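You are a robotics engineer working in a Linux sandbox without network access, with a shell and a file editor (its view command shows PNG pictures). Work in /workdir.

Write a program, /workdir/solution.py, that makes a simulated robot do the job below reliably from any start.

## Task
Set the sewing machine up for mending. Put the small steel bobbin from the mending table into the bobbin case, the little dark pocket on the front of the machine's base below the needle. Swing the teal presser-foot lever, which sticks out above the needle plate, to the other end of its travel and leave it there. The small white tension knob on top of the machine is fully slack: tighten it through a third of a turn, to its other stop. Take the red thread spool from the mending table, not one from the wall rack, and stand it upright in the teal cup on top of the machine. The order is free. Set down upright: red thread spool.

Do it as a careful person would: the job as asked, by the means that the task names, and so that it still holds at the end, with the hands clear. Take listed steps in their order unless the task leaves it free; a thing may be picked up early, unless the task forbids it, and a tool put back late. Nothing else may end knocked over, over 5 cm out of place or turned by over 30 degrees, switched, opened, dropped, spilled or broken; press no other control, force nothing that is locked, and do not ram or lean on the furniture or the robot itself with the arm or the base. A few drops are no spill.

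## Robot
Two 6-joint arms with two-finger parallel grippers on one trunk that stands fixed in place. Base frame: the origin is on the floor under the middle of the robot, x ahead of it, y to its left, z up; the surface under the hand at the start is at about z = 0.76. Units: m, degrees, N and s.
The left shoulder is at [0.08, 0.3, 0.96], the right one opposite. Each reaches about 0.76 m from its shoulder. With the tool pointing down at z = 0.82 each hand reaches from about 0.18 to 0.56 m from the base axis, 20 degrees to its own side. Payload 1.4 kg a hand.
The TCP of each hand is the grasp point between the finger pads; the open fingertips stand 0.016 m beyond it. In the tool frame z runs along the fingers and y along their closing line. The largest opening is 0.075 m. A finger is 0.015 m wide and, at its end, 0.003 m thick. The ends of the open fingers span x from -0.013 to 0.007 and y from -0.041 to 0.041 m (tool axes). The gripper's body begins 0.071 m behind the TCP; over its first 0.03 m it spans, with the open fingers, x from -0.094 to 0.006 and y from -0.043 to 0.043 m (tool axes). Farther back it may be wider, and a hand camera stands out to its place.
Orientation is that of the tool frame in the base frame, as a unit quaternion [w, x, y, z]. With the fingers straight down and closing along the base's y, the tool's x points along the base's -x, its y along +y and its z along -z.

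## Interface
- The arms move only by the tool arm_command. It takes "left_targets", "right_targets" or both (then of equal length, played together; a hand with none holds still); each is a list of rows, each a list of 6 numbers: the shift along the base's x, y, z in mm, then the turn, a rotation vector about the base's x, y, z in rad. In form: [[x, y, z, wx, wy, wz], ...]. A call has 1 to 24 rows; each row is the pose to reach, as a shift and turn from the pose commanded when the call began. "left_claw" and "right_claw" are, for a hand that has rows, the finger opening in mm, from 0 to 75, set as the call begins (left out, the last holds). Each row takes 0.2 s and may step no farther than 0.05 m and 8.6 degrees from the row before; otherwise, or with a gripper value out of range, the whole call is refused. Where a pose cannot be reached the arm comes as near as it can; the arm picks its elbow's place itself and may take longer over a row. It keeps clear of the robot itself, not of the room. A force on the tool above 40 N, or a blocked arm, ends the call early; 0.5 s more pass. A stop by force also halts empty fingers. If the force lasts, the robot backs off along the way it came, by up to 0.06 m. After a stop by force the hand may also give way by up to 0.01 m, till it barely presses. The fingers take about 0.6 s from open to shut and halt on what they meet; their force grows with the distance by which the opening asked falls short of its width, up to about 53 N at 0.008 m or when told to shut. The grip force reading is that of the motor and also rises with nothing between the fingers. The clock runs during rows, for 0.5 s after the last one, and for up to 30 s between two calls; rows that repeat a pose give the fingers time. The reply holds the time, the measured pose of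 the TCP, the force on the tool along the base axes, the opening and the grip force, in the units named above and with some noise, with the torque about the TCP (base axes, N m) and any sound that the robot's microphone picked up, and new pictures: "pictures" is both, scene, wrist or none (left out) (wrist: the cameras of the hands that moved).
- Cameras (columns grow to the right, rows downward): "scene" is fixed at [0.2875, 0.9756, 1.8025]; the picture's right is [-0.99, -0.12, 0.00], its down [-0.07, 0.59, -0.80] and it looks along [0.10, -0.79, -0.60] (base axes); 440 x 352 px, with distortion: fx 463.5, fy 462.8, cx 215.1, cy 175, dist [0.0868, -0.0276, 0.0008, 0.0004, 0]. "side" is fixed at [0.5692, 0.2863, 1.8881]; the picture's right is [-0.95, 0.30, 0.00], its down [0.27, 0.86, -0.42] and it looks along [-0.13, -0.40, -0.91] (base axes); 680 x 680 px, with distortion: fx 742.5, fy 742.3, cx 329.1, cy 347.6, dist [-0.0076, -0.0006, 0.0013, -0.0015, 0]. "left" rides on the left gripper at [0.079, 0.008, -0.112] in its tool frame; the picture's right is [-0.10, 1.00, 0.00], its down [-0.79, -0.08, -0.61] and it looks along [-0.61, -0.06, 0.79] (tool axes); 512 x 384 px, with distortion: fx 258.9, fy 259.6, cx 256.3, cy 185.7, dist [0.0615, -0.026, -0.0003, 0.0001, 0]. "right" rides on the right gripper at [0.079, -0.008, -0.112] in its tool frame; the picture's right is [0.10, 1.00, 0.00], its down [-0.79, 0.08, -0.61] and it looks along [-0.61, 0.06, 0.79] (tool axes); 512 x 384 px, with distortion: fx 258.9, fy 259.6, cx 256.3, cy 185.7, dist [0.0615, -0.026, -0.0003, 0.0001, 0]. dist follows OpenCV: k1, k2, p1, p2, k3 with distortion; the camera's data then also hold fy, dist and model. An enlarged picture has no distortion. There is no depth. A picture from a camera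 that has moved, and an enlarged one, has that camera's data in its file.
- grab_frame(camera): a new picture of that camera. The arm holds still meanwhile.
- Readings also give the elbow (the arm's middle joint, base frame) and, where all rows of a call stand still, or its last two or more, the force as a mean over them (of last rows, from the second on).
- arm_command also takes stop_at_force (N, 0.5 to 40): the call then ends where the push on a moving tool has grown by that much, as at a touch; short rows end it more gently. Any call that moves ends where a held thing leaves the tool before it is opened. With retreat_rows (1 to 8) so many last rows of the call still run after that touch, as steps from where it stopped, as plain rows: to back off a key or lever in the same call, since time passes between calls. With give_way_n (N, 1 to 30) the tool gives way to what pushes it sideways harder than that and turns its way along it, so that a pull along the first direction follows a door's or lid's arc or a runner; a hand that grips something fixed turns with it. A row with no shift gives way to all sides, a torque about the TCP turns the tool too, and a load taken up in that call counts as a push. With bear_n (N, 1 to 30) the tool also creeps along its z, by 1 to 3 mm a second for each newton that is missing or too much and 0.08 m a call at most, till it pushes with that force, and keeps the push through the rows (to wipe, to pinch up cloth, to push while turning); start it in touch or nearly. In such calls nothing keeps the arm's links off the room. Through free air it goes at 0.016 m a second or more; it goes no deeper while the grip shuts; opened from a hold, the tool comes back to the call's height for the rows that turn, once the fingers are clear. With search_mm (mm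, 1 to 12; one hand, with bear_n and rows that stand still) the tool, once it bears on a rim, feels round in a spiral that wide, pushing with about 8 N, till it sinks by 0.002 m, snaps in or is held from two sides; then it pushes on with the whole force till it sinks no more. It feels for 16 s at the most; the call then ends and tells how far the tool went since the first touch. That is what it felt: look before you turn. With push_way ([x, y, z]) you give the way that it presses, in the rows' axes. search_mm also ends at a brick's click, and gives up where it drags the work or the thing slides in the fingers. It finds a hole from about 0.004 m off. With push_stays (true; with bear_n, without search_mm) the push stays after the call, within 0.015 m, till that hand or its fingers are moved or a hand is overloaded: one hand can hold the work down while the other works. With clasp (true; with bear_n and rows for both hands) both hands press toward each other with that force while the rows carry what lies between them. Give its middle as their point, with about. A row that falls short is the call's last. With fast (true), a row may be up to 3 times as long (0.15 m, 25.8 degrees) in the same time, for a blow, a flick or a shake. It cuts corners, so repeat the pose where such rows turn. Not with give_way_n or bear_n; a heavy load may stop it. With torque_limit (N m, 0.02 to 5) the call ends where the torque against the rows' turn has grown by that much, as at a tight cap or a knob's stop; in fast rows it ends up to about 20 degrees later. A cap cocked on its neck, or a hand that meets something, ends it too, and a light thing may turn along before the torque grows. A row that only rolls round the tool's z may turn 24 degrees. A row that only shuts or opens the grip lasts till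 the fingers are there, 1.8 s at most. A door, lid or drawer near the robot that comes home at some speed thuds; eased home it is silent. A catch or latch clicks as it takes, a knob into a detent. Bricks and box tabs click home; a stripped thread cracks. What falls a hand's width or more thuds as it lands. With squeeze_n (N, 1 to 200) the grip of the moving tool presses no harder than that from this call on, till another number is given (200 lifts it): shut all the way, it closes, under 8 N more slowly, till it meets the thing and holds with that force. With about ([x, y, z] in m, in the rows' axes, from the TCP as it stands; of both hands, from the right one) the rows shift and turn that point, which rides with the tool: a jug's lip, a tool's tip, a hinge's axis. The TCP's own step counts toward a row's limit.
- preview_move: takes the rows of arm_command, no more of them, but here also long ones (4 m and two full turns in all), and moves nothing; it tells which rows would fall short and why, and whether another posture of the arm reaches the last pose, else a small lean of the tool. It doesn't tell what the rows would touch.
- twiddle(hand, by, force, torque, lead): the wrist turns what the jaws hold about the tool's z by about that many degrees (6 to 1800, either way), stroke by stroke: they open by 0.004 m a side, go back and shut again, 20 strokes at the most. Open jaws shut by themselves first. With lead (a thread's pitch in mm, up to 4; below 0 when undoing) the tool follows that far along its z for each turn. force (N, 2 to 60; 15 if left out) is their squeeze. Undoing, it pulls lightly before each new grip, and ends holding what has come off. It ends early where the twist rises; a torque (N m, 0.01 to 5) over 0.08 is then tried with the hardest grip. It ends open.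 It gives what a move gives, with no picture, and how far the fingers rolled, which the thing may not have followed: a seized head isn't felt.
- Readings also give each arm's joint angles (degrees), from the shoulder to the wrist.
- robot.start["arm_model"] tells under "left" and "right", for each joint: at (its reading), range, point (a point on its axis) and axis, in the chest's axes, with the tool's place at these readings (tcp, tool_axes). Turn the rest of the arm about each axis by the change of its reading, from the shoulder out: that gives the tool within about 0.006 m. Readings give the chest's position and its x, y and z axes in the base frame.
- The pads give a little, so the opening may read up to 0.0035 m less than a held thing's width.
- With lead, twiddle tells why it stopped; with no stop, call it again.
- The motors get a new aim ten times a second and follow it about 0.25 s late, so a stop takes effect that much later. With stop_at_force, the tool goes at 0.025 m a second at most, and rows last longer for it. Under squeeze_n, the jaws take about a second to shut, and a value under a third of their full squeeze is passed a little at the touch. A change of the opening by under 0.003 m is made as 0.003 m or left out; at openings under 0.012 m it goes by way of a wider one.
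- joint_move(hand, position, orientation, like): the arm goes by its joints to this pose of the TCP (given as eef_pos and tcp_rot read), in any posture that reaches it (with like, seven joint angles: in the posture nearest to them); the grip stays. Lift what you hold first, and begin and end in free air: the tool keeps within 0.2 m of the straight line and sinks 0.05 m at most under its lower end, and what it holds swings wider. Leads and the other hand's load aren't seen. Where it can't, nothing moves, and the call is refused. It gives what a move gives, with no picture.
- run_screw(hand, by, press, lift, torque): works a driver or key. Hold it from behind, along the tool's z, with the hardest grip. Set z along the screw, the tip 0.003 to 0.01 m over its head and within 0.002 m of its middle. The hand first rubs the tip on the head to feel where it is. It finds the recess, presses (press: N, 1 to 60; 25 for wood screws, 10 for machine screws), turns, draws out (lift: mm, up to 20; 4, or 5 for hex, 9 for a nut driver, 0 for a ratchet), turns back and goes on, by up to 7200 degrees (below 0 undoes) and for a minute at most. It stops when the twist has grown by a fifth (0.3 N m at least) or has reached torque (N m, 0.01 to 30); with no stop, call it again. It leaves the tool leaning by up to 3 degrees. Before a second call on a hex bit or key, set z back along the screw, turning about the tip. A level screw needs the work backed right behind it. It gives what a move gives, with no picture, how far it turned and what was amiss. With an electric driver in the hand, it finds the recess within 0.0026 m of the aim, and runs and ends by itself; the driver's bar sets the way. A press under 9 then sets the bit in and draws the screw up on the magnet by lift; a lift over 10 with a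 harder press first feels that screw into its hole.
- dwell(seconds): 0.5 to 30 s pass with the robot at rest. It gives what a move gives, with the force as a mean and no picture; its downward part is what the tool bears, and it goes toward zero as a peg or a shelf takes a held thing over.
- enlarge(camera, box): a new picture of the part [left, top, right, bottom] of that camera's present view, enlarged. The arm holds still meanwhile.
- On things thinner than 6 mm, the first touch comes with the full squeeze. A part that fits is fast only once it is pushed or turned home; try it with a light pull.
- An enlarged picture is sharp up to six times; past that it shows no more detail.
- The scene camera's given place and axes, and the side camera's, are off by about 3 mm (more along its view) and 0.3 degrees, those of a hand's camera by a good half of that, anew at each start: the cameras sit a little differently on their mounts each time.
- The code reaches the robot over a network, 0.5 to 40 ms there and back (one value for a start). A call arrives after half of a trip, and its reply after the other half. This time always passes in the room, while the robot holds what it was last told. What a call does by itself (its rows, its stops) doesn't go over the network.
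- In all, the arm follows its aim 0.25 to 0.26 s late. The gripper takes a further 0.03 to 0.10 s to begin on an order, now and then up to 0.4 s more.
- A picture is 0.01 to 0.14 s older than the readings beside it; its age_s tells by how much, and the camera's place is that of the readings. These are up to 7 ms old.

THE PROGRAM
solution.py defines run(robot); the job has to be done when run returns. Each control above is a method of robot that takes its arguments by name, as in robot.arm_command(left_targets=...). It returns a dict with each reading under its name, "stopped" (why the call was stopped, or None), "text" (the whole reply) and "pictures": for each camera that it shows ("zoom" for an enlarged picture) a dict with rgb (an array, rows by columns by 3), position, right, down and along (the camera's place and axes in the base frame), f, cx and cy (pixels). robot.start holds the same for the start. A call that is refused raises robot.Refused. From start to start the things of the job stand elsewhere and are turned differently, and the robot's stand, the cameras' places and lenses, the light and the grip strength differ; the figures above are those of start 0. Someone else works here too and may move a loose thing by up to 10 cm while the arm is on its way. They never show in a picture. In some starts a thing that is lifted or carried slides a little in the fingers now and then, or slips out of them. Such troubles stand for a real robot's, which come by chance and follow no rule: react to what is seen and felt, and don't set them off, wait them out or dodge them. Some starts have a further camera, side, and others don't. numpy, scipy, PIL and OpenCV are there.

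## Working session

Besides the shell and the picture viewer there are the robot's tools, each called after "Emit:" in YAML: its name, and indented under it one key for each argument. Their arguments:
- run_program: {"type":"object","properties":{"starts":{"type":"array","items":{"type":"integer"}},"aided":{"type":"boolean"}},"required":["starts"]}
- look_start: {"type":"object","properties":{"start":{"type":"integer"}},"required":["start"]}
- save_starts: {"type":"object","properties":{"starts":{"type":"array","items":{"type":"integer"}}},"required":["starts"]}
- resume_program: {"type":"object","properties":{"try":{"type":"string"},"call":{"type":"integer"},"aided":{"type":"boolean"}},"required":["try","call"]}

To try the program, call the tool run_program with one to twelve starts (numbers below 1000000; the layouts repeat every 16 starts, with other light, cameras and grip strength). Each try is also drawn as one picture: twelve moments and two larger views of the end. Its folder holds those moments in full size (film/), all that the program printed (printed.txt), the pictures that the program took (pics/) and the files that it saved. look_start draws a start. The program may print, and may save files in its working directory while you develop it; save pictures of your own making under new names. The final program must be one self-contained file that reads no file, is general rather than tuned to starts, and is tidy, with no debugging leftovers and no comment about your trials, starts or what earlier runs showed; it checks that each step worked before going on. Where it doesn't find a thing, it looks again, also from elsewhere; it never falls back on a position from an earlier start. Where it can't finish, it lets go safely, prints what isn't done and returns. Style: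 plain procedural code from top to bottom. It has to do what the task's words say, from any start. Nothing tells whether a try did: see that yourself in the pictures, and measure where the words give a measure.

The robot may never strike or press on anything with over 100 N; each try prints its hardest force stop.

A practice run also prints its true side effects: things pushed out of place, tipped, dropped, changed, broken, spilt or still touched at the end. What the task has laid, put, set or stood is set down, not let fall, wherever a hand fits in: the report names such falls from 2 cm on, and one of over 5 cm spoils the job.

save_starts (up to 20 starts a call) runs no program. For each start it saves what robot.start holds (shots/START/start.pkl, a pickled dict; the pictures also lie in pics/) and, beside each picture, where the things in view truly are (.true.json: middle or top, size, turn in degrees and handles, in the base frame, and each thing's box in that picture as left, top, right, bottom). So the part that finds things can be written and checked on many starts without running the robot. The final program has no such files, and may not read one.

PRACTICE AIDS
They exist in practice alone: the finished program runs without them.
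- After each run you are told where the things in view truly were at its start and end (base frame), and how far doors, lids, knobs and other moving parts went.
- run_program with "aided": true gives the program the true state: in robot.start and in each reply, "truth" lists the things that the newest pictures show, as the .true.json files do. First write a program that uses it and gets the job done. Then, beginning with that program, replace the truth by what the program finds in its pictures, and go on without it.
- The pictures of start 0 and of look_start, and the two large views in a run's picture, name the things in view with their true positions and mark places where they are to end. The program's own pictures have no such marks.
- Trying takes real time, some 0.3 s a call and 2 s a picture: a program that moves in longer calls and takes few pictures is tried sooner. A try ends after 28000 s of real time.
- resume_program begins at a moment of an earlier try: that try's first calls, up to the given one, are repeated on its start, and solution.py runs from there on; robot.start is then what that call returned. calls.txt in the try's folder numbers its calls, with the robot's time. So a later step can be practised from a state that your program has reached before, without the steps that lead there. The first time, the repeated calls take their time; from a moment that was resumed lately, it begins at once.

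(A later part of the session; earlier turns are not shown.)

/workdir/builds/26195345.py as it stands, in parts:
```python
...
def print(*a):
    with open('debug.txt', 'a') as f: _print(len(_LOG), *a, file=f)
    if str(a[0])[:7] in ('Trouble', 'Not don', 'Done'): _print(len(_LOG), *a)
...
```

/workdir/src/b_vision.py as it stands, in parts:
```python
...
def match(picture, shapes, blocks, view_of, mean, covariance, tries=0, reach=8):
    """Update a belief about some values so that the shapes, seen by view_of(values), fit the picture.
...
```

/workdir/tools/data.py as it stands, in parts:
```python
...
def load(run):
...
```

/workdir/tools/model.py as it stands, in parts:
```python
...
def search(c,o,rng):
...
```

Emit:
run_program:
  starts: [300,301,302,303,304,305,306,307]

```text
start 300: the program ran to its end; ended at 255 s after 190 calls; force stops 0; side effects: none; picture: runs/028_start300/film.png
truly, at the start (base frame, m): wound bobbin middle [0.411, 0.115, 0.766], turned 37.0 degrees; sewing machine bobbin case top [0.543, 0.146, 0.792], turned -90.0 degrees; sewing machine foot lever middle [0.589, 0.102, 0.948], turned to 0.0 degrees (shut 0.0, open 35.0); sewing machine tension dial middle [0.658, 0.06, 1.06], turned to 0.0 degrees (shut 0.0, open 120.0); red thread spool middle [0.388, -0.142, 0.787], turned -60.0 degrees; sewing machine spool cup top [0.668, -0.09, 1.052], turned -90.0 degrees; white thread spool middle [0.458, -0.29, 0.787], turned 0.0 degrees; blue thread spool middle [0.448, -0.25, 0.787], turned 0.0 degrees; denim patch middle [0.447, 0.343, 0.761], its own corners [[0.488, 0.266, 0.761], [0.513, 0.392, 0.761], [0.408, 0.419, 0.761], [0.384, 0.293, 0.761]], 100% lying open; bobbin winder spindle middle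 [0.6, -0.38, 0.8], turned to -0.0 degrees (shut 0.0, open 360.0); sewing machine power switch middle [0.556, -0.15, 0.796], turned to -0.0 degrees (shut 0.0, open 20.0); bobbin winder middle [0.588, -0.42, 0.788], turned -90.0 degrees; sewing machine stitch dial middle [0.581, -0.125, 0.9], turned to 0.0 degrees (shut 0.0, open 120.0); sewing machine start button middle [0.604, 0.148, 0.94], slid to -0.0 (shut 0.0, open 0.003); sewing machine hand wheel middle [0.658, -0.202, 1.0], turned to -0.0 degrees (shut 0.0, open 360.0); sewing machine presser foot middle [0.652, 0.146, 0.869], slid to 0.0 (shut 0.0, open 0.013)
truly, at the end (base frame, m): wound bobbin middle [0.541, 0.147, 0.8], turned 53.0 degrees; sewing machine bobbin case top [0.543, 0.146, 0.792], turned -90.0 degrees; sewing machine foot lever middle [0.6, 0.102, 0.914], turned to 35.0 degrees (shut 0.0, open 35.0); sewing machine tension dial middle [0.658, 0.06, 1.06], turned to 120.0 degrees (shut 0.0, open 120.0); red thread spool middle [0.672, -0.09, 1.081], turned -71.0 degrees; sewing machine spool cup top [0.668, -0.09, 1.052], turned -90.0 degrees; white thread spool middle [0.458, -0.29, 0.787], turned 0.0 degrees; blue thread spool middle [0.448, -0.25, 0.787], turned 0.0 degrees; denim patch middle [0.447, 0.343, 0.761], its own corners [[0.488, 0.266, 0.761], [0.513, 0.392, 0.761], [0.408, 0.419, 0.761], [0.384, 0.293, 0.761]], 100% lying open; sewing machine stitch dial middle [0.581, -0.125, 0.9], turned to 0.0 degrees (shut 0.0, open 120.0); sewing machine start button middle [0.604, 0.148, 0.94], slid to -0.0 (shut 0.0, open 0.003); bobbin winder button middle [0.56, -0.42, 0.797], slid to -0.0 (shut 0.0, open 0.003); sewing machine power switch middle [0.556, -0.15, 0.796], turned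 to -0.0 degrees (shut 0.0, open 20.0); sewing machine hand wheel middle [0.658, -0.202, 1.0], turned to 0.0 degrees (shut 0.0, open 360.0); bobbin winder spindle middle [0.6, -0.38, 0.8], turned to -0.0 degrees (shut 0.0, open 360.0); sewing machine needle bar middle [0.636, 0.146, 0.914], slid to -0.0 (shut 0.0, open 0.024)
truly, parts that move: sewing machine foot lever turns from 0 (shut) to 35 (open) degrees: 0 at the start, 0 to 35 on the way, 35 at the end; sewing machine tension dial turns from 0 (shut) to 120 (open) degrees: 0 at the start, 0 to 120 on the way, 120 at the end; bobbin winder spindle turns from 0 (shut) to 360 (open) degrees: -0 at the start, -0 to -0 on the way, -0 at the end; sewing machine power switch turns from 0 (shut) to 20 (open) degrees: -0 at the start, -0 to -0 on the way, -0 at the end; sewing machine stitch dial turns from 0 (shut) to 120 (open) degrees: 0 at the start, 0 to 0 on the way, 0 at the end; sewing machine start button slides from 0 (shut) to 3 (open) mm: -0 at the start, -0 to -0 on the way, -0 at the end; sewing machine hand wheel turns from 0 (shut) to 360 (open) degrees: -0 at the start, -0 to -0 on the way, 0 at the end; sewing machine presser foot slides from 0 (shut) to 13 (open) mm: 0 at the start, 0 to 13 on the way, 13 at the end
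1 Trouble-free note: {'left': 'blur', 'right': 'cool', 'scene': 'noise', 'side': 'blur'}

start 301: the program ran to its end; ended at 221 s after 175 calls; force stops 0; side effects: none; picture: runs/028_start301/film.png
truly, at the start (base frame, m): wound bobbin middle [0.483, 0.127, 0.766], turned 60.0 degrees; sewing machine bobbin case top [0.543, 0.196, 0.792], turned -90.0 degrees; sewing machine foot lever middle [0.589, 0.152, 0.948], turned to 0.0 degrees (shut 0.0, open 35.0); sewing machine tension dial middle [0.658, 0.11, 1.06], turned to 0.0 degrees (shut 0.0, open 120.0); red thread spool middle [0.388, -0.132, 0.787], turned 31.0 degrees; sewing machine spool cup top [0.668, -0.04, 1.052], turned -90.0 degrees; white thread spool middle [0.458, -0.24, 0.787], turned 0.0 degrees; blue thread spool middle [0.448, -0.2, 0.787], turned 0.0 degrees; denim patch middle [0.447, 0.393, 0.761], its own corners [[0.488, 0.316, 0.761], [0.513, 0.442, 0.761], [0.408, 0.469, 0.761], [0.384, 0.343, 0.761]], 100% lying open; bobbin winder button middle [0.56, -0.37, 0.797], slid to -0.0 (shut 0.0, open 0.003); bobbin winder spindle middle [0.6, -0.33, 0.8], turned to -0.0 degrees (shut 0.0, open 360.0); bobbin winder middle [0.588, -0.37, 0.788], turned -90.0 degrees; sewing machine start button middle [0.604, 0.198, 0.94], slid to -0.0 (shut 0.0, open 0.003); sewing machine power switch middle [0.556, -0.1, 0.796], turned to -0.0 degrees (shut 0.0, open 20.0); sewing machine presser foot middle [0.652, 0.196, 0.869], slid to 0.0 (shut 0.0, open 0.013); sewing machine stitch dial middle [0.581, -0.075, 0.9], turned to 0.0 degrees (shut 0.0, open 120.0)
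truly, at the end (base frame, m): wound bobbin middle [0.542, 0.197, 0.8], turned 76.0 degrees; sewing machine bobbin case top [0.543, 0.196, 0.792], turned -90.0 degrees; sewing machine foot lever middle [0.6, 0.152, 0.914], turned to 35.0 degrees (shut 0.0, open 35.0); sewing machine tension dial middle [0.658, 0.11, 1.06], turned to 120.0 degrees (shut 0.0, open 120.0); red thread spool middle [0.672, -0.038, 1.081], turned 22.0 degrees; sewing machine spool cup top [0.668, -0.04, 1.052], turned -90.0 degrees; white thread spool middle [0.458, -0.24, 0.787], turned 0.0 degrees; blue thread spool middle [0.448, -0.2, 0.787], turned 0.0 degrees; denim patch middle [0.447, 0.393, 0.761], its own corners [[0.488, 0.316, 0.761], [0.513, 0.442, 0.761], [0.408, 0.469, 0.761], [0.384, 0.343, 0.761]], 100% lying open; sewing machine start button middle [0.604, 0.198, 0.94], slid to -0.0 (shut 0.0, open 0.003); bobbin winder button middle [0.56, -0.37, 0.797], slid to -0.0 (shut 0.0, open 0.003); bobbin winder spindle middle [0.6, -0.33, 0.8], turned to -0.0 degrees (shut 0.0, open 360.0); sewing machine needle bar middle [0.636, 0.196, 0.914], slid to -0.0 (shut 0.0, open 0.024); bobbin winder middle [0.588, -0.37, 0.788], turned -90.0 degrees; sewing machine stitch dial middle [0.581, -0.075, 0.9], turned to 0.0 degrees (shut 0.0, open 120.0); sewing machine hand wheel middle [0.658, -0.152, 1.0], turned to 0.0 degrees (shut 0.0, open 360.0)
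truly, parts that move: sewing machine foot lever turns from 0 (shut) to 35 (open) degrees: 0 at the start, 0 to 35 on the way, 35 at the end; sewing machine tension dial turns from 0 (shut) to 120 (open) degrees: 0 at the start, 0 to 120 on the way, 120 at the end; bobbin winder button slides from 0 (shut) to 3 (open) mm: -0 at the start, -0 to -0 on the way, -0 at the end; bobbin winder spindle turns from 0 (shut) to 360 (open) degrees: -0 at the start, -0 to -0 on the way, -0 at the end; sewing machine start button slides from 0 (shut) to 3 (open) mm: -0 at the start, -0 to -0 on the way, -0 at the end; sewing machine power switch turns from 0 (shut) to 20 (open) degrees: -0 at the start, -0 to -0 on the way, -0 at the end; sewing machine presser foot slides from 0 (shut) to 13 (open) mm: 0 at the start, 0 to 13 on the way, 13 at the end; sewing machine stitch dial turns from 0 (shut) to 120 (open) degrees: 0 at the start, 0 to 0 on the way, 0 at the end
1 Trouble-free note: {'left': 'noise', 'right': 'bright', 'scene': 'dark', 'side': 'noise'}

start 302: the program ran to its end; ended at 259 s after 203 calls; force stops 0; side effects: none; picture: runs/028_start302/film.png
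truly, at the start (base frame, m): wound bobbin middle [0.426, 0.108, 0.766], turned 110.0 degrees; sewing machine bobbin case top [0.543, 0.096, 0.792], turned -90.0 degrees; sewing machine foot lever middle [0.589, 0.052, 0.948], turned to 0.0 degrees (shut 0.0, open 35.0); sewing machine tension dial middle [0.658, 0.01, 1.06], turned to 0.0 degrees (shut 0.0, open 120.0); red thread spool middle [0.492, -0.018, 0.787], turned -60.0 degrees; sewing machine spool cup top [0.668, -0.14, 1.052], turned -90.0 degrees; blue thread spool middle [0.448, -0.3, 0.787], turned 0.0 degrees; white thread spool middle [0.458, -0.34, 0.787], turned 0.0 degrees; denim patch middle [0.447, 0.293, 0.761], its own corners [[0.488, 0.216, 0.761], [0.513, 0.342, 0.761], [0.408, 0.369, 0.761], [0.384, 0.243, 0.761]], 100% lying open; sewing machine power switch middle [0.556, -0.2, 0.796], turned to -0.0 degrees (shut 0.0, open 20.0); sewing machine stitch dial middle [0.581, -0.175, 0.9], turned to 0.0 degrees (shut 0.0, open 120.0); bobbin winder button middle [0.56, -0.47, 0.797], slid to -0.0 (shut 0.0, open 0.003); bobbin winder spindle middle [0.6, -0.43, 0.8], turned to -0.0 degrees (shut 0.0, open 360.0); bobbin winder middle [0.588, -0.47, 0.788], turned -90.0 degrees; sewing machine hand wheel middle [0.658, -0.252, 1.0], turned to -0.0 degrees (shut 0.0, open 360.0); sewing machine start button middle [0.604, 0.098, 0.94], slid to -0.0 (shut 0.0, open 0.003)
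truly, at the end (base frame, m): wound bobbin middle [0.542, 0.098, 0.8], turned 132.0 degrees; sewing machine bobbin case top [0.543, 0.096, 0.792], turned -90.0 degrees; sewing machine foot lever middle [0.6, 0.052, 0.914], turned to 35.0 degrees (shut 0.0, open 35.0); sewing machine tension dial middle [0.658, 0.01, 1.06], turned to 120.0 degrees (shut 0.0, open 120.0); red thread spool middle [0.671, -0.139, 1.081], turned -39.0 degrees; sewing machine spool cup top [0.668, -0.14, 1.052], turned -90.0 degrees; blue thread spool middle [0.448, -0.3, 0.787], turned 0.0 degrees; white thread spool middle [0.458, -0.34, 0.787], turned 0.0 degrees; denim patch middle [0.447, 0.293, 0.761], its own corners [[0.488, 0.216, 0.761], [0.513, 0.342, 0.761], [0.408, 0.369, 0.761], [0.384, 0.243, 0.761]], 100% lying open; sewing machine stitch dial middle [0.581, -0.175, 0.9], turned to 0.0 degrees (shut 0.0, open 120.0); sewing machine power switch middle [0.556, -0.2, 0.796], turned to -0.0 degrees (shut 0.0, open 20.0); sewing machine hand wheel middle [0.658, -0.252, 1.0], turned to -0.0 degrees (shut 0.0, open 360.0); sewing machine start button middle [0.604, 0.098, 0.94], slid to -0.0 (shut 0.0, open 0.003); bobbin winder button middle [0.56, -0.47, 0.797], slid to -0.0 (shut 0.0, open 0.003); bobbin winder spindle middle [0.6, -0.43, 0.8], turned to -0.0 degrees (shut 0.0, open 360.0); sewing machine needle bar middle [0.636, 0.096, 0.914], slid to -0.0 (shut 0.0, open 0.024)
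truly, parts that move: sewing machine foot lever turns from 0 (shut) to 35 (open) degrees: 0 at the start, 0 to 35 on the way, 35 at the end; sewing machine tension dial turns from 0 (shut) to 120 (open) degrees: 0 at the start, 0 to 120 on the way, 120 at the end; sewing machine power switch turns from 0 (shut) to 20 (open) degrees: -0 at the start, -0 to -0 on the way, -0 at the end; sewing machine stitch dial turns from 0 (shut) to 120 (open) degrees: 0 at the start, 0 to 0 on the way, 0 at the end; bobbin winder button slides from 0 (shut) to 3 (open) mm: -0 at the start, -0 to -0 on the way, -0 at the end; bobbin winder spindle turns from 0 (shut) to 360 (open) degrees: -0 at the start, -0 to -0 on the way, -0 at the end; sewing machine hand wheel turns from 0 (shut) to 360 (open) degrees: -0 at the start, -0 to -0 on the way, -0 at the end; sewing machine start button slides from 0 (shut) to 3 (open) mm: -0 at the start, -0 to -0 on the way, -0 at the end
1 Trouble-free note: {'left': 'warm', 'right': 'cool', 'scene': 'warm', 'side': 'dark'}
84 Trouble: the red spool is no longer where it was

start 303: the program ran to its end; ended at 261 s after 193 calls; force stops 0; side effects: none; picture: runs/028_start303/film.png
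truly, at the start (base frame, m): wound bobbin middle [0.544, -0.015, 0.766], turned -169.0 degrees; sewing machine bobbin case top [0.593, 0.046, 0.792], turned -90.0 degrees; sewing machine foot lever middle [0.639, 0.002, 0.948], turned to 0.0 degrees (shut 0.0, open 35.0); sewing machine tension dial middle [0.708, -0.04, 1.06], turned to 0.0 degrees (shut 0.0, open 120.0); red thread spool middle [0.497, -0.018, 0.787], turned -66.0 degrees; sewing machine spool cup top [0.718, -0.19, 1.052], turned -90.0 degrees; blue thread spool middle [0.498, -0.35, 0.787], turned 0.0 degrees; denim patch middle [0.497, 0.243, 0.761], its own corners [[0.538, 0.166, 0.761], [0.563, 0.292, 0.761], [0.458, 0.319, 0.761], [0.434, 0.193, 0.761]], 100% lying open; white thread spool middle [0.508, -0.39, 0.787], turned 0.0 degrees; sewing machine power switch middle [0.606, -0.25, 0.796], turned to -0.0 degrees (shut 0.0, open 20.0); sewing machine stitch dial middle [0.631, -0.225, 0.9], turned to 0.0 degrees (shut 0.0, open 120.0); bobbin winder button middle [0.61, -0.52, 0.797], slid to -0.0 (shut 0.0, open 0.003); bobbin winder spindle middle [0.65, -0.48, 0.8], turned to -0.0 degrees (shut 0.0, open 360.0); sewing machine hand wheel middle [0.708, -0.302, 1.0], turned to -0.0 degrees (shut 0.0, open 360.0); bobbin winder middle [0.638, -0.52, 0.788], turned -90.0 degrees; sewing machine middle [0.683, -0.1, 0.916], turned -90.0 degrees
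truly, at the end (base frame, m): wound bobbin middle [0.591, 0.046, 0.8], turned 175.0 degrees; sewing machine bobbin case top [0.593, 0.046, 0.792], turned -90.0 degrees; sewing machine foot lever middle [0.65, 0.002, 0.914], turned to 35.0 degrees (shut 0.0, open 35.0); sewing machine tension dial middle [0.708, -0.04, 1.06], turned to 120.0 degrees (shut 0.0, open 120.0); red thread spool middle [0.721, -0.187, 1.081], turned -70.0 degrees; sewing machine spool cup top [0.718, -0.19, 1.052], turned -90.0 degrees; blue thread spool middle [0.498, -0.35, 0.787], turned 0.0 degrees; white thread spool middle [0.508, -0.39, 0.787], turned 0.0 degrees; denim patch middle [0.497, 0.243, 0.761], its own corners [[0.538, 0.166, 0.761], [0.563, 0.292, 0.761], [0.458, 0.319, 0.761], [0.434, 0.193, 0.761]], 100% lying open; sewing machine stitch dial middle [0.631, -0.225, 0.9], turned to 0.0 degrees (shut 0.0, open 120.0); sewing machine power switch middle [0.606, -0.25, 0.796], turned to -0.0 degrees (shut 0.0, open 20.0); sewing machine hand wheel middle [0.708, -0.302, 1.0], turned to -0.0 degrees (shut 0.0, open 360.0); bobbin winder button middle [0.61, -0.52, 0.797], slid to -0.0 (shut 0.0, open 0.003); sewing machine start button middle [0.654, 0.048, 0.94], slid to -0.0 (shut 0.0, open 0.003); bobbin winder spindle middle [0.65, -0.48, 0.8], turned to -0.0 degrees (shut 0.0, open 360.0); sewing machine middle [0.683, -0.1, 0.916], turned -90.0 degrees
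truly, parts that move: sewing machine foot lever turns from 0 (shut) to 35 (open) degrees: 0 at the start, 0 to 35 on the way, 35 at the end; sewing machine tension dial turns from 0 (shut) to 120 (open) degrees: 0 at the start, 0 to 120 on the way, 120 at the end; sewing machine power switch turns from 0 (shut) to 20 (open) degrees: -0 at the start, -0 to -0 on the way, -0 at the end; sewing machine stitch dial turns from 0 (shut) to 120 (open) degrees: 0 at the start, 0 to 0 on the way, 0 at the end; bobbin winder button slides from 0 (shut) to 3 (open) mm: -0 at the start, -0 to -0 on the way, -0 at the end; bobbin winder spindle turns from 0 (shut) to 360 (open) degrees: -0 at the start, -0 to -0 on the way, -0 at the end; sewing machine hand wheel turns from 0 (shut) to 360 (open) degrees: -0 at the start, -0 to -0 on the way, -0 at the end; sewing machine needle bar slides from 0 (shut) to 24 (open) mm: -0 at the start, -0 to -0 on the way, -0 at the end
1 Trouble-free note: {'left': 'noise', 'right': 'dark', 'scene': 'noise', 'side': 'noise'}

start 304: the program ran to its end; ended at 249 s after 194 calls; force stops 0; side effects: none; picture: runs/028_start304/film.png
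truly, at the start (base frame, m): wound bobbin middle [0.39, 0.032, 0.766], turned -129.0 degrees; sewing machine bobbin case top [0.543, 0.046, 0.792], turned -90.0 degrees; sewing machine foot lever middle [0.589, 0.002, 0.948], turned to 0.0 degrees (shut 0.0, open 35.0); sewing machine tension dial middle [0.658, -0.04, 1.06], turned to 0.0 degrees (shut 0.0, open 120.0); red thread spool middle [0.372, -0.269, 0.787], turned 171.0 degrees; sewing machine spool cup top [0.668, -0.19, 1.052], turned -90.0 degrees; blue thread spool middle [0.448, -0.35, 0.787], turned 0.0 degrees; white thread spool middle [0.458, -0.39, 0.787], turned 0.0 degrees; denim patch middle [0.447, 0.243, 0.761], its own corners [[0.488, 0.166, 0.761], [0.513, 0.292, 0.761], [0.408, 0.319, 0.761], [0.384, 0.193, 0.761]], 100% lying open; sewing machine power switch middle [0.556, -0.25, 0.796], turned to -0.0 degrees (shut 0.0, open 20.0); sewing machine stitch dial middle [0.581, -0.225, 0.9], turned to 0.0 degrees (shut 0.0, open 120.0); sewing machine hand wheel middle [0.658, -0.302, 1.0], turned to -0.0 degrees (shut 0.0, open 360.0); bobbin winder button middle [0.56, -0.52, 0.797], slid to -0.0 (shut 0.0, open 0.003); bobbin winder middle [0.588, -0.52, 0.788], turned -90.0 degrees; sewing machine middle [0.633, -0.1, 0.916], turned -90.0 degrees; sewing machine start button middle [0.604, 0.048, 0.94], slid to -0.0 (shut 0.0, open 0.003)
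truly, at the end (base frame, m): wound bobbin middle [0.542, 0.047, 0.8], turned -65.0 degrees; sewing machine bobbin case top [0.543, 0.046, 0.792], turned -90.0 degrees; sewing machine foot lever middle [0.6, 0.002, 0.914], turned to 35.0 degrees (shut 0.0, open 35.0); sewing machine tension dial middle [0.658, -0.04, 1.06], turned to 120.0 degrees (shut 0.0, open 120.0); red thread spool middle [0.671, -0.189, 1.081], turned 139.0 degrees; sewing machine spool cup top [0.668, -0.19, 1.052], turned -90.0 degrees; blue thread spool middle [0.448, -0.35, 0.787], turned 0.0 degrees; white thread spool middle [0.458, -0.39, 0.787], turned 0.0 degrees; denim patch middle [0.447, 0.243, 0.761], its own corners [[0.488, 0.166, 0.761], [0.513, 0.292, 0.761], [0.408, 0.319, 0.761], [0.384, 0.193, 0.761]], 100% lying open; sewing machine stitch dial middle [0.581, -0.225, 0.9], turned to 0.0 degrees (shut 0.0, open 120.0); sewing machine power switch middle [0.556, -0.25, 0.796], turned to -0.0 degrees (shut 0.0, open 20.0); sewing machine hand wheel middle [0.658, -0.302, 1.0], turned to 0.0 degrees (shut 0.0, open 360.0); bobbin winder button middle [0.56, -0.52, 0.797], slid to -0.0 (shut 0.0, open 0.003); bobbin winder spindle middle [0.6, -0.48, 0.8], turned to -0.0 degrees (shut 0.0, open 360.0); sewing machine start button middle [0.604, 0.048, 0.94], slid to -0.0 (shut 0.0, open 0.003); sewing machine middle [0.633, -0.1, 0.916], turned -90.0 degrees
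truly, parts that move: sewing machine foot lever turns from 0 (shut) to 35 (open) degrees: 0 at the start, 0 to 35 on the way, 35 at the end; sewing machine tension dial turns from 0 (shut) to 120 (open) degrees: 0 at the start, 0 to 120 on the way, 120 at the end; sewing machine power switch turns from 0 (shut) to 20 (open) degrees: -0 at the start, -0 to -0 on the way, -0 at the end; sewing machine stitch dial turns from 0 (shut) to 120 (open) degrees: 0 at the start, 0 to 0 on the way, 0 at the end; sewing machine hand wheel turns from 0 (shut) to 360 (open) degrees: -0 at the start, -0 to -0 on the way, 0 at the end; bobbin winder button slides from 0 (shut) to 3 (open) mm: -0 at the start, -0 to -0 on the way, -0 at the end; sewing machine start button slides from 0 (shut) to 3 (open) mm: -0 at the start, -0 to -0 on the way, -0 at the end; sewing machine needle bar slides from 0 (shut) to 24 (open) mm: -0 at the start, -0 to -0 on the way, -0 at the end
1 Trouble-free note: {'left': 'warm', 'right': 'blur', 'scene': 'blur', 'side': 'bright'}

start 305: the program ran to its end; ended at 251 s after 190 calls; force stops 0; side effects: none; picture: runs/028_start305/film.png
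truly, at the start (base frame, m): wound bobbin middle [0.411, 0.042, 0.766], turned -140.0 degrees; sewing machine bobbin case top [0.543, 0.046, 0.792], turned -90.0 degrees; sewing machine foot lever middle [0.589, 0.002, 0.948], turned to 0.0 degrees (shut 0.0, open 35.0); sewing machine tension dial middle [0.658, -0.04, 1.06], turned to 0.0 degrees (shut 0.0, open 120.0); red thread spool middle [0.447, -0.216, 0.787], turned 126.0 degrees; sewing machine spool cup top [0.668, -0.19, 1.052], turned -90.0 degrees; blue thread spool middle [0.448, -0.35, 0.787], turned 0.0 degrees; denim patch middle [0.447, 0.243, 0.761], its own corners [[0.488, 0.166, 0.761], [0.513, 0.292, 0.761], [0.408, 0.319, 0.761], [0.384, 0.193, 0.761]], 100% lying open; white thread spool middle [0.458, -0.39, 0.787], turned 0.0 degrees; sewing machine power switch middle [0.556, -0.25, 0.796], turned to -0.0 degrees (shut 0.0, open 20.0); sewing machine stitch dial middle [0.581, -0.225, 0.9], turned to 0.0 degrees (shut 0.0, open 120.0); sewing machine hand wheel middle [0.658, -0.302, 1.0], turned to -0.0 degrees (shut 0.0, open 360.0); bobbin winder spindle middle [0.6, -0.48, 0.8], turned to -0.0 degrees (shut 0.0, open 360.0); bobbin winder button middle [0.56, -0.52, 0.797], slid to -0.0 (shut 0.0, open 0.003); sewing machine middle [0.633, -0.1, 0.916], turned -90.0 degrees; bobbin winder middle [0.588, -0.52, 0.788], turned -90.0 degrees
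truly, at the end (base frame, m): wound bobbin middle [0.544, 0.046, 0.8], turned -125.0 degrees; sewing machine bobbin case top [0.543, 0.046, 0.792], turned -90.0 degrees; sewing machine foot lever middle [0.6, 0.002, 0.914], turned to 35.0 degrees (shut 0.0, open 35.0); sewing machine tension dial middle [0.658, -0.04, 1.06], turned to 120.0 degrees (shut 0.0, open 120.0); red thread spool middle [0.669, -0.191, 1.081], turned 123.0 degrees; sewing machine spool cup top [0.668, -0.19, 1.052], turned -90.0 degrees; blue thread spool middle [0.448, -0.35, 0.787], turned 0.0 degrees; white thread spool middle [0.458, -0.39, 0.787], turned 0.0 degrees; sewing machine stitch dial middle [0.581, -0.225, 0.9], turned to 0.0 degrees (shut 0.0, open 120.0); denim patch middle [0.447, 0.243, 0.761], its own corners [[0.488, 0.166, 0.761], [0.513, 0.292, 0.761], [0.408, 0.319, 0.761], [0.384, 0.193, 0.761]], 100% lying open; sewing machine power switch middle [0.556, -0.25, 0.796], turned to -0.0 degrees (shut 0.0, open 20.0); sewing machine hand wheel middle [0.658, -0.302, 1.0], turned to 0.0 degrees (shut 0.0, open 360.0); sewing machine middle [0.633, -0.1, 0.916], turned -90.0 degrees; sewing machine start button middle [0.604, 0.048, 0.94], slid to -0.0 (shut 0.0, open 0.003); bobbin winder button middle [0.56, -0.52, 0.797], slid to -0.0 (shut 0.0, open 0.003); bobbin winder spindle middle [0.6, -0.48, 0.8], turned to -0.0 degrees (shut 0.0, open 360.0)
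truly, parts that move: sewing machine foot lever turns from 0 (shut) to 35 (open) degrees: 0 at the start, 0 to 35 on the way, 35 at the end; sewing machine tension dial turns from 0 (shut) to 120 (open) degrees: 0 at the start, 0 to 120 on the way, 120 at the end; sewing machine power switch turns from 0 (shut) to 20 (open) degrees: -0 at the start, -0 to -0 on the way, -0 at the end; sewing machine stitch dial turns from 0 (shut) to 120 (open) degrees: 0 at the start, 0 to 0 on the way, 0 at the end; sewing machine hand wheel turns from 0 (shut) to 360 (open) degrees: -0 at the start, -0 to -0 on the way, 0 at the end; bobbin winder spindle turns from 0 (shut) to 360 (open) degrees: -0 at the start, -0 to -0 on the way, -0 at the end; bobbin winder button slides from 0 (shut) to 3 (open) mm: -0 at the start, -0 to -0 on the way, -0 at the end; sewing machine start button slides from 0 (shut) to 3 (open) mm: -0 at the start, -0 to -0 on the way, -0 at the end
1 Trouble-free note: {'left': 'dark', 'right': 'noise', 'scene': 'bright', 'side': 'blur'}

start 306: the program ran to its end; ended at 229 s after 175 calls; force stops 0; side effects: none; picture: runs/028_start306/film.png
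truly, at the start (base frame, m): wound bobbin middle [0.433, -0.047, 0.766], turned 54.0 degrees; sewing machine bobbin case top [0.543, 0.046, 0.792], turned -90.0 degrees; sewing machine foot lever middle [0.589, 0.002, 0.948], turned to 0.0 degrees (shut 0.0, open 35.0); sewing machine tension dial middle [0.658, -0.04, 1.06], turned to 0.0 degrees (shut 0.0, open 120.0); red thread spool middle [0.387, -0.208, 0.787], turned 107.0 degrees; sewing machine spool cup top [0.668, -0.19, 1.052], turned -90.0 degrees; blue thread spool middle [0.448, -0.35, 0.787], turned 0.0 degrees; denim patch middle [0.447, 0.243, 0.761], its own corners [[0.488, 0.166, 0.761], [0.513, 0.292, 0.761], [0.408, 0.319, 0.761], [0.384, 0.193, 0.761]], 100% lying open; white thread spool middle [0.458, -0.39, 0.787], turned 0.0 degrees; sewing machine power switch middle [0.556, -0.25, 0.796], turned to -0.0 degrees (shut 0.0, open 20.0); sewing machine stitch dial middle [0.581, -0.225, 0.9], turned to 0.0 degrees (shut 0.0, open 120.0); sewing machine hand wheel middle [0.658, -0.302, 1.0], turned to -0.0 degrees (shut 0.0, open 360.0); bobbin winder spindle middle [0.6, -0.48, 0.8], turned to -0.0 degrees (shut 0.0, open 360.0); bobbin winder button middle [0.56, -0.52, 0.797], slid to -0.0 (shut 0.0, open 0.003); sewing machine middle [0.633, -0.1, 0.916], turned -90.0 degrees; bobbin winder middle [0.588, -0.52, 0.788], turned -90.0 degrees
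truly, at the end (base frame, m): wound bobbin middle [0.541, 0.046, 0.8], turned 93.0 degrees; sewing machine bobbin case top [0.543, 0.046, 0.792], turned -90.0 degrees; sewing machine foot lever middle [0.6, 0.002, 0.914], turned to 35.0 degrees (shut 0.0, open 35.0); sewing machine tension dial middle [0.658, -0.04, 1.06], turned to 120.0 degrees (shut 0.0, open 120.0); red thread spool middle [0.671, -0.19, 1.081], turned 76.0 degrees; sewing machine spool cup top [0.668, -0.19, 1.052], turned -90.0 degrees; blue thread spool middle [0.448, -0.35, 0.787], turned 0.0 degrees; white thread spool middle [0.458, -0.39, 0.787], turned 0.0 degrees; denim patch middle [0.447, 0.243, 0.761], its own corners [[0.488, 0.166, 0.761], [0.513, 0.292, 0.761], [0.408, 0.319, 0.761], [0.384, 0.193, 0.761]], 100% lying open; sewing machine stitch dial middle [0.581, -0.225, 0.9], turned to 0.0 degrees (shut 0.0, open 120.0); sewing machine power switch middle [0.556, -0.25, 0.796], turned to -0.0 degrees (shut 0.0, open 20.0); sewing machine hand wheel middle [0.658, -0.302, 1.0], turned to -0.0 degrees (shut 0.0, open 360.0); sewing machine start button middle [0.604, 0.048, 0.94], slid to -0.0 (shut 0.0, open 0.003); bobbin winder button middle [0.56, -0.52, 0.797], slid to -0.0 (shut 0.0, open 0.003); bobbin winder spindle middle [0.6, -0.48, 0.8], turned to -0.0 degrees (shut 0.0, open 360.0); sewing machine middle [0.633, -0.1, 0.916], turned -90.0 degrees
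truly, parts that move: sewing machine foot lever turns from 0 (shut) to 35 (open) degrees: 0 at the start, 0 to 35 on the way, 35 at the end; sewing machine tension dial turns from 0 (shut) to 120 (open) degrees: 0 at the start, 0 to 120 on the way, 120 at the end; sewing machine power switch turns from 0 (shut) to 20 (open) degrees: -0 at the start, -0 to -0 on the way, -0 at the end; sewing machine stitch dial turns from 0 (shut) to 120 (open) degrees: 0 at the start, 0 to 0 on the way, 0 at the end; sewing machine hand wheel turns from 0 (shut) to 360 (open) degrees: -0 at the start, -0 to -0 on the way, -0 at the end; bobbin winder spindle turns from 0 (shut) to 360 (open) degrees: -0 at the start, -0 to -0 on the way, -0 at the end; bobbin winder button slides from 0 (shut) to 3 (open) mm: -0 at the start, -0 to -0 on the way, -0 at the end; sewing machine start button slides from 0 (shut) to 3 (open) mm: -0 at the start, -0 to -0 on the way, -0 at the end
1 Trouble-free note: {'left': 'bright', 'right': 'noise', 'scene': 'cool', 'side': 'noise'}

start 307: the program ran to its end; ended at 267 s after 211 calls; force stops 0; side effects: none; picture: runs/028_start307/film.png
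truly, at the start (base frame, m): wound bobbin middle [0.477, 0.093, 0.766], turned 56.0 degrees; sewing machine bobbin case top [0.543, 0.146, 0.792], turned -90.0 degrees; sewing machine foot lever middle [0.589, 0.102, 0.948], turned to 0.0 degrees (shut 0.0, open 35.0); sewing machine tension dial middle [0.658, 0.06, 1.06], turned to 0.0 degrees (shut 0.0, open 120.0); red thread spool middle [0.477, -0.134, 0.787], turned 63.0 degrees; sewing machine spool cup top [0.668, -0.09, 1.052], turned -90.0 degrees; white thread spool middle [0.458, -0.29, 0.787], turned 0.0 degrees; blue thread spool middle [0.448, -0.25, 0.787], turned 0.0 degrees; denim patch middle [0.447, 0.343, 0.761], its own corners [[0.488, 0.266, 0.761], [0.513, 0.392, 0.761], [0.408, 0.419, 0.761], [0.384, 0.293, 0.761]], 100% lying open; bobbin winder button middle [0.56, -0.42, 0.797], slid to -0.0 (shut 0.0, open 0.003); bobbin winder spindle middle [0.6, -0.38, 0.8], turned to -0.0 degrees (shut 0.0, open 360.0); sewing machine power switch middle [0.556, -0.15, 0.796], turned to -0.0 degrees (shut 0.0, open 20.0); bobbin winder middle [0.588, -0.42, 0.788], turned -90.0 degrees; sewing machine stitch dial middle [0.581, -0.125, 0.9], turned to 0.0 degrees (shut 0.0, open 120.0); sewing machine start button middle [0.604, 0.148, 0.94], slid to -0.0 (shut 0.0, open 0.003); sewing machine needle bar middle [0.636, 0.146, 0.914], slid to -0.0 (shut 0.0, open 0.024)
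truly, at the end (base frame, m): wound bobbin middle [0.541, 0.145, 0.8], turned 51.0 degrees; sewing machine bobbin case top [0.543, 0.146, 0.792], turned -90.0 degrees; sewing machine foot lever middle [0.6, 0.102, 0.914], turned to 35.0 degrees (shut 0.0, open 35.0); sewing machine tension dial middle [0.658, 0.06, 1.06], turned to 120.0 degrees (shut 0.0, open 120.0); red thread spool middle [0.67, -0.09, 1.081], turned 67.0 degrees; sewing machine spool cup top [0.668, -0.09, 1.052], turned -90.0 degrees; white thread spool middle [0.458, -0.29, 0.787], turned 0.0 degrees; blue thread spool middle [0.448, -0.25, 0.787], turned 0.0 degrees; sewing machine start button middle [0.604, 0.148, 0.94], slid to -0.0 (shut 0.0, open 0.003); sewing machine stitch dial middle [0.581, -0.125, 0.9], turned to 0.0 degrees (shut 0.0, open 120.0); bobbin winder button middle [0.56, -0.42, 0.797], slid to -0.0 (shut 0.0, open 0.003); sewing machine power switch middle [0.556, -0.15, 0.796], turned to -0.0 degrees (shut 0.0, open 20.0); sewing machine hand wheel middle [0.658, -0.202, 1.0], turned to 0.0 degrees (shut 0.0, open 360.0); bobbin winder spindle middle [0.6, -0.38, 0.8], turned to -0.0 degrees (shut 0.0, open 360.0); sewing machine needle bar middle [0.636, 0.146, 0.914], slid to -0.0 (shut 0.0, open 0.024); bobbin winder middle [0.588, -0.42, 0.788], turned -90.0 degrees
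truly, parts that move: sewing machine foot lever turns from 0 (shut) to 35 (open) degrees: 0 at the start, 0 to 35 on the way, 35 at the end; sewing machine tension dial turns from 0 (shut) to 120 (open) degrees: 0 at the start, 0 to 120 on the way, 120 at the end; bobbin winder button slides from 0 (shut) to 3 (open) mm: -0 at the start, -0 to -0 on the way, -0 at the end; bobbin winder spindle turns from 0 (shut) to 360 (open) degrees: -0 at the start, -0 to -0 on the way, -0 at the end; sewing machine power switch turns from 0 (shut) to 20 (open) degrees: -0 at the start, -0 to -0 on the way, -0 at the end; sewing machine stitch dial turns from 0 (shut) to 120 (open) degrees: 0 at the start, 0 to 0 on the way, 0 at the end; sewing machine start button slides from 0 (shut) to 3 (open) mm: -0 at the start, -0 to -0 on the way, -0 at the end; sewing machine needle bar slides from 0 (shut) to 24 (open) mm: -0 at the start, -0 to -0 on the way, -0 at the end
1 Trouble-free note: {'left': 'bright', 'right': 'cool', 'scene': 'bright', 'side': 'noise'}
86 Trouble: the red spool is no longer where it was
```

```bash
cd /workdir && cat > tools/t48.py <<'E'
import sys,re,glob,numpy as np
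for d in sorted(glob.glob('/workdir/runs/%s*'%sys.argv[1])):
    T=open(d+'/debug.txt').read().splitlines(); o={}
    for l in T:
        m=re.match(r'\d+\s+(track red spool|track bobbin|load fit|seated|lever) \[(.*?)\] (\d+) ([\d.]+)',l)
        if m and not (m[1]=='lever' and float(m[2].split()[0])<10): o.setdefault(m[1],[]).append(float(m[4]))
    lev=[l.split('[')[1].split()[0] for l in T if ' lever [' in l]
    ptr=[l.split()[-1][:6] for l in T if 'pointer' in l]
    cand=[(l.split()[2],re.search(r'\[(.*?)\]',l)[1].split()[:2],l.split()[-1]) for l in T if 'candidate' in l and 'spool False' in l]
    bob=[(l.split()[2],l.split()[-1]) for l in T if 'candidate' in l and 'bobbin False' in l]
    print(d[-12:],{k[:11]:min(v) for k,v in o.items()},lev,ptr[-1:],'\n     ',cand,bob,T[-1][-30:])
E
python3 tools/t48.py 028 | tr -d "'"
```

```text
028_start300 {track red s: 0.94, load fit: 0.65, seated: 0.97, lever: 0.93, track bobbi: 0.83} [0.7, 34.6, 34.6] [-60.00] 
      [(right, [-258.4, -142.], 0.97)] [(left, 0.72), (side, 0.85)] 1 Done: the machine is set up.
028_start301 {track red s: 0.88, load fit: 0.9, seated: 1.0, lever: 0.88, track bobbi: 0.89} [0.7, 34.1, 34.3] [-65.10] 
      [(right, [-258.6, -181.9], 0.97)] [(left, 0.72), (side, 0.88)] 6 Done: the machine is set up.
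028_start302 {track red s: 0.12, load fit: 0.83, seated: 0.96, lever: 0.88, track bobbi: 0.83} [0.9, 34.3, 34.1] [-60.25] 
      [(right, [-155.1, 32.2], 0.94), (right, [-123.1, -37.9], 0.92)] [(left, 0.81)] 4 Done: the machine is set up.
028_start303 {track red s: 0.88, load fit: 0.81, seated: 0.98, lever: 0.88, track bobbi: 0.82} [0.8, 34.5, 34.5] [-58.76] 
      [(right, [-200.3, 81.7], 0.94)] [(left, 0.67), (side, 0.86)] 4 Done: the machine is set up.
028_start304 {track red s: 0.86, load fit: 0.81, seated: 0.84, lever: 0.93, track bobbi: 0.87} [0.9, 34.5, 34.4] [-60.07] 
      [(right, [-274.4, -168.7], 0.91)] [(left, 0.81)] 5 Done: the machine is set up.
028_start305 {track red s: 0.84, load fit: 0.58, seated: 0.96, lever: 0.88, track bobbi: 0.83} [0.8, 31.8, 34.5, 34.4] [-59.85] 
      [(right, [-199.6, -115.6], 0.95)] [(left, 0.73), (side, 0.11), (side, 0.14), (side, 0.12), (side, 0.17), (scene, 0.8)] 1 Done: the machine is set up.
028_start306 {track red s: 0.92, load fit: 0.89, seated: 0.98, lever: 0.86, track bobbi: 0.84} [0.7, 34.6, 34.4] [-60.17] 
      [(right, [-260., -108.], 0.9)] [(left, 0.71), (side, 0.88)] 6 Done: the machine is set up.
028_start307 {track red s: 0.13, load fit: 0.76, seated: 0.94, lever: 0.93, track bobbi: 0.86} [0.6, 34., 34.2] [-60.89] 
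      [(right, [-169.5, -133.9], 0.93), (right, [-253.5, -118.3], 0.91)] [(left, 0.69), (side, 0.87)] 2 Done: the machine is set up.
```

```bash
cd /workdir && grep lever runs/028_start305/debug.txt; python3 - <<'E'
import pickle,numpy as np
np.set_printoptions(suppress=True,linewidth=200,precision=1)
L=pickle.load(open('runs/028_start305/log.pkl','rb'))
n=[int(l.split()[0]) for l in open('runs/028_start305/debug.txt') if ' lever [' in l]
for i in range(n[0]-1,n[2]):
    e=L[i]; print(i,e['name'],len(e['args'].get('left_targets',[])),np.array(e['reply'].get('left_eef_pos',[0]))*1000,e['reply'].get('left_force'))
i=n[1]-3
rows=L[i]['args']['left_targets']; print(i,np.array(rows))
open('solution.py','w').write('''
def lever(robot):
    r=robot.grab_frame(camera="left")
    t=[t for t in r["truth"] if "lever" in t["name"]]
    return [{k:v for k,v in x.items() if k in ("q","angle","turned","turn","joint","at","centre")} for x in t]
def run(robot):
    print("pressed",lever(robot))
    robot.arm_command(left_targets=%r)
    for k in range(6):
        print(k,lever(robot)); robot.dwell(seconds=0.5*2**k)
'''%rows)
print(open('shots/0/pics/000_side.true.json').read().split('foot lever')[1][:500])
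E
```

```text
106   lever [ 0.8 -0.1 -0.4  0.2] 19 0.58
113   lever [31.8  0.  -0.4 -0.1] 38 0.88
118   lever [34.5  0.  -0.1 -0.3] 39 0.91
186   lever [34.4  0.2  0.2 -0.2] 39 0.91
105 enlarge 0 [0] None
106 arm_command 4 [554.8  -1.  997.2] [-5.0, 3.5, -1.2]
107 arm_command 3 [555.8  -1.6 992.6] [-0.7, -0.5, 1.0]
108 arm_command 3 [555.5  -1.2 994.8] [0.5, -0.1, -0.8]
109 arm_command 16 [570.9  -3.1 936.9] [-10.4, 5.3, 2.9]
110 arm_command 7 [ 486.5   11.1 1007.8] [-1.6, 1.6, -2.3]
111 grab_frame 0 [0] None
112 enlarge 0 [0] None
113 arm_command 4 [554.   -0.3 993.7] [-7.0, 3.9, -1.3]
114 arm_command 16 [570.8  -2.4 936.5] [-11.3, 5.4, 4.7]
115 arm_command 7 [ 486.5    8.4 1011.2] [5.9, -5.0, 0.4]
116 grab_frame 0 [0] None
117 enlarge 0 [0] None
110 [[-22.5   1.1  21.2  -0.   -0.    0. ]
 [-37.6   3.7  26.7  -0.   -0.    0. ]
 [-53.1   7.3  39.4   0.    0.    0. ]
 [-66.7   9.5  55.    0.    0.    0. ]
 [-80.3  11.6  70.6   0.    0.    0. ]
 [-93.9  13.8  86.1   0.    0.    0. ]
 [-93.9  13.8  86.1   0.    0.    0. ]]
", "centre": [0.589, 0.002, 0.948], "handles": [[0.568, 0.002, 0.948]], "moves": "turns", "axis": [0.0, -1.0, 0.0], "pivot": [0.648, 0.002, 0.948], "now": 0.0, "shut_open": [0.0, 35.0], "box": [240, 457, 276, 477]}, {"name": "sewing machine tension dial", "centre": [0.658, -0.04, 1.06], "handles": [[0.658, -0.04, 1.064]], "moves": "turns", "axis": [0.0, 0.0, -1.0], "pivot": [0.658, -0.04, 1.05], "now": 0.0, "shut_open": [0.0, 120.0], "box": [163, 416, 185, 440]}, {"name": "red thread spool", "ce
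```

```bash
cd /workdir && sed -i 's/("q","angle","turned","turn","joint","at","centre")/("now",)/' solution.py && sed -n 108,111p runs/028_start305/calls.txt
```

```text
108 147.6 s arm_command
109 151.4 s arm_command
110 153.5 s arm_command
111 153.5 s grab_frame
```

Emit:
resume_program:
  try: "028_start305"
  call: 109
  aided: true

```text
start 305: the program ran to its end; ended at 188 s after 14 calls; force stops 0; side effects: none; picture: runs/029_start305/film.png
truly, at the start (base frame, m): wound bobbin middle [0.411, 0.042, 0.766], turned -140.0 degrees; sewing machine bobbin case top [0.543, 0.046, 0.792], turned -90.0 degrees; sewing machine foot lever middle [0.589, 0.002, 0.948], turned to 0.0 degrees (shut 0.0, open 35.0); sewing machine tension dial middle [0.658, -0.04, 1.06], turned to 0.0 degrees (shut 0.0, open 120.0); red thread spool middle [0.447, -0.216, 0.787], turned 126.0 degrees; sewing machine spool cup top [0.668, -0.19, 1.052], turned -90.0 degrees; blue thread spool middle [0.448, -0.35, 0.787], turned 0.0 degrees; denim patch middle [0.447, 0.243, 0.761], its own corners [[0.488, 0.166, 0.761], [0.513, 0.292, 0.761], [0.408, 0.319, 0.761], [0.384, 0.193, 0.761]], 100% lying open; white thread spool middle [0.458, -0.39, 0.787], turned 0.0 degrees; sewing machine power switch middle [0.556, -0.25, 0.796], turned to -0.0 degrees (shut 0.0, open 20.0); sewing machine stitch dial middle [0.581, -0.225, 0.9], turned to 0.0 degrees (shut 0.0, open 120.0); sewing machine hand wheel middle [0.658, -0.302, 1.0], turned to -0.0 degrees (shut 0.0, open 360.0); bobbin winder spindle middle [0.6, -0.48, 0.8], turned to -0.0 degrees (shut 0.0, open 360.0); bobbin winder button middle [0.56, -0.52, 0.797], slid to -0.0 (shut 0.0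, open 0.003); sewing machine middle [0.633, -0.1, 0.916], turned -90.0 degrees; bobbin winder middle [0.588, -0.52, 0.788], turned -90.0 degrees
truly, at the end (base frame, m): wound bobbin middle [0.411, 0.042, 0.766], turned -140.0 degrees; sewing machine bobbin case top [0.543, 0.046, 0.792], turned -90.0 degrees; sewing machine foot lever middle [0.6, 0.002, 0.914], turned to 35.0 degrees (shut 0.0, open 35.0); sewing machine tension dial middle [0.658, -0.04, 1.06], turned to 120.0 degrees (shut 0.0, open 120.0); red thread spool middle [0.669, -0.191, 1.081], turned 123.0 degrees; sewing machine spool cup top [0.668, -0.19, 1.052], turned -90.0 degrees; sewing machine start button middle [0.604, 0.048, 0.94], slid to -0.0 (shut 0.0, open 0.003); sewing machine needle bar middle [0.636, 0.046, 0.914], slid to -0.0 (shut 0.0, open 0.024); sewing machine presser foot middle [0.652, 0.046, 0.856], slid to 0.013 (shut 0.0, open 0.013); blue thread spool middle [0.448, -0.35, 0.787], turned 0.0 degrees; sewing machine middle [0.633, -0.1, 0.916], turned -90.0 degrees; white thread spool middle [0.458, -0.39, 0.787], turned 0.0 degrees; sewing machine stitch dial middle [0.581, -0.225, 0.9], turned to 0.0 degrees (shut 0.0, open 120.0); sewing machine power switch middle [0.556, -0.25, 0.796], turned to -0.0 degrees (shut 0.0, open 20.0); sewing machine hand wheel middle [0.658, -0.302, 1.0], turned to 0.0 degrees (shut 0.0, open 360.0); denim patch middle [0.447, 0.243, 0.761], its own corners [[0.488, 0.166, 0.761], [0.513, 0.292, 0.761], [0.408, 0.319, 0.761], [0.384, 0.193, 0.761]], 100% lying open
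truly, parts that move: sewing machine foot lever turns from 0 (shut) to 35 (open) degrees: 0 at the start, 0 to 35 on the way, 35 at the end; sewing machine tension dial turns from 0 (shut) to 120 (open) degrees: 0 at the start, 0 to 120 on the way, 120 at the end; sewing machine power switch turns from 0 (shut) to 20 (open) degrees: -0 at the start, -0 to -0 on the way, -0 at the end; sewing machine stitch dial turns from 0 (shut) to 120 (open) degrees: 0 at the start, 0 to 0 on the way, 0 at the end; sewing machine hand wheel turns from 0 (shut) to 360 (open) degrees: -0 at the start, -0 to -0 on the way, 0 at the end; bobbin winder spindle turns from 0 (shut) to 360 (open) degrees: -0 at the start, -0 to -0 on the way, -0 at the end; bobbin winder button slides from 0 (shut) to 3 (open) mm: -0 at the start, -0 to -0 on the way, -0 at the end; sewing machine start button slides from 0 (shut) to 3 (open) mm: -0 at the start, -0 to -0 on the way, -0 at the end
pressed [{'now': 35.0}]
0 [{'now': 35.0}]
1 [{'now': 35.0}]
2 [{'now': 35.0}]
3 [{'now': 35.0}]
4 [{'now': 35.0}]
5 [{'now': 35.0}]
```

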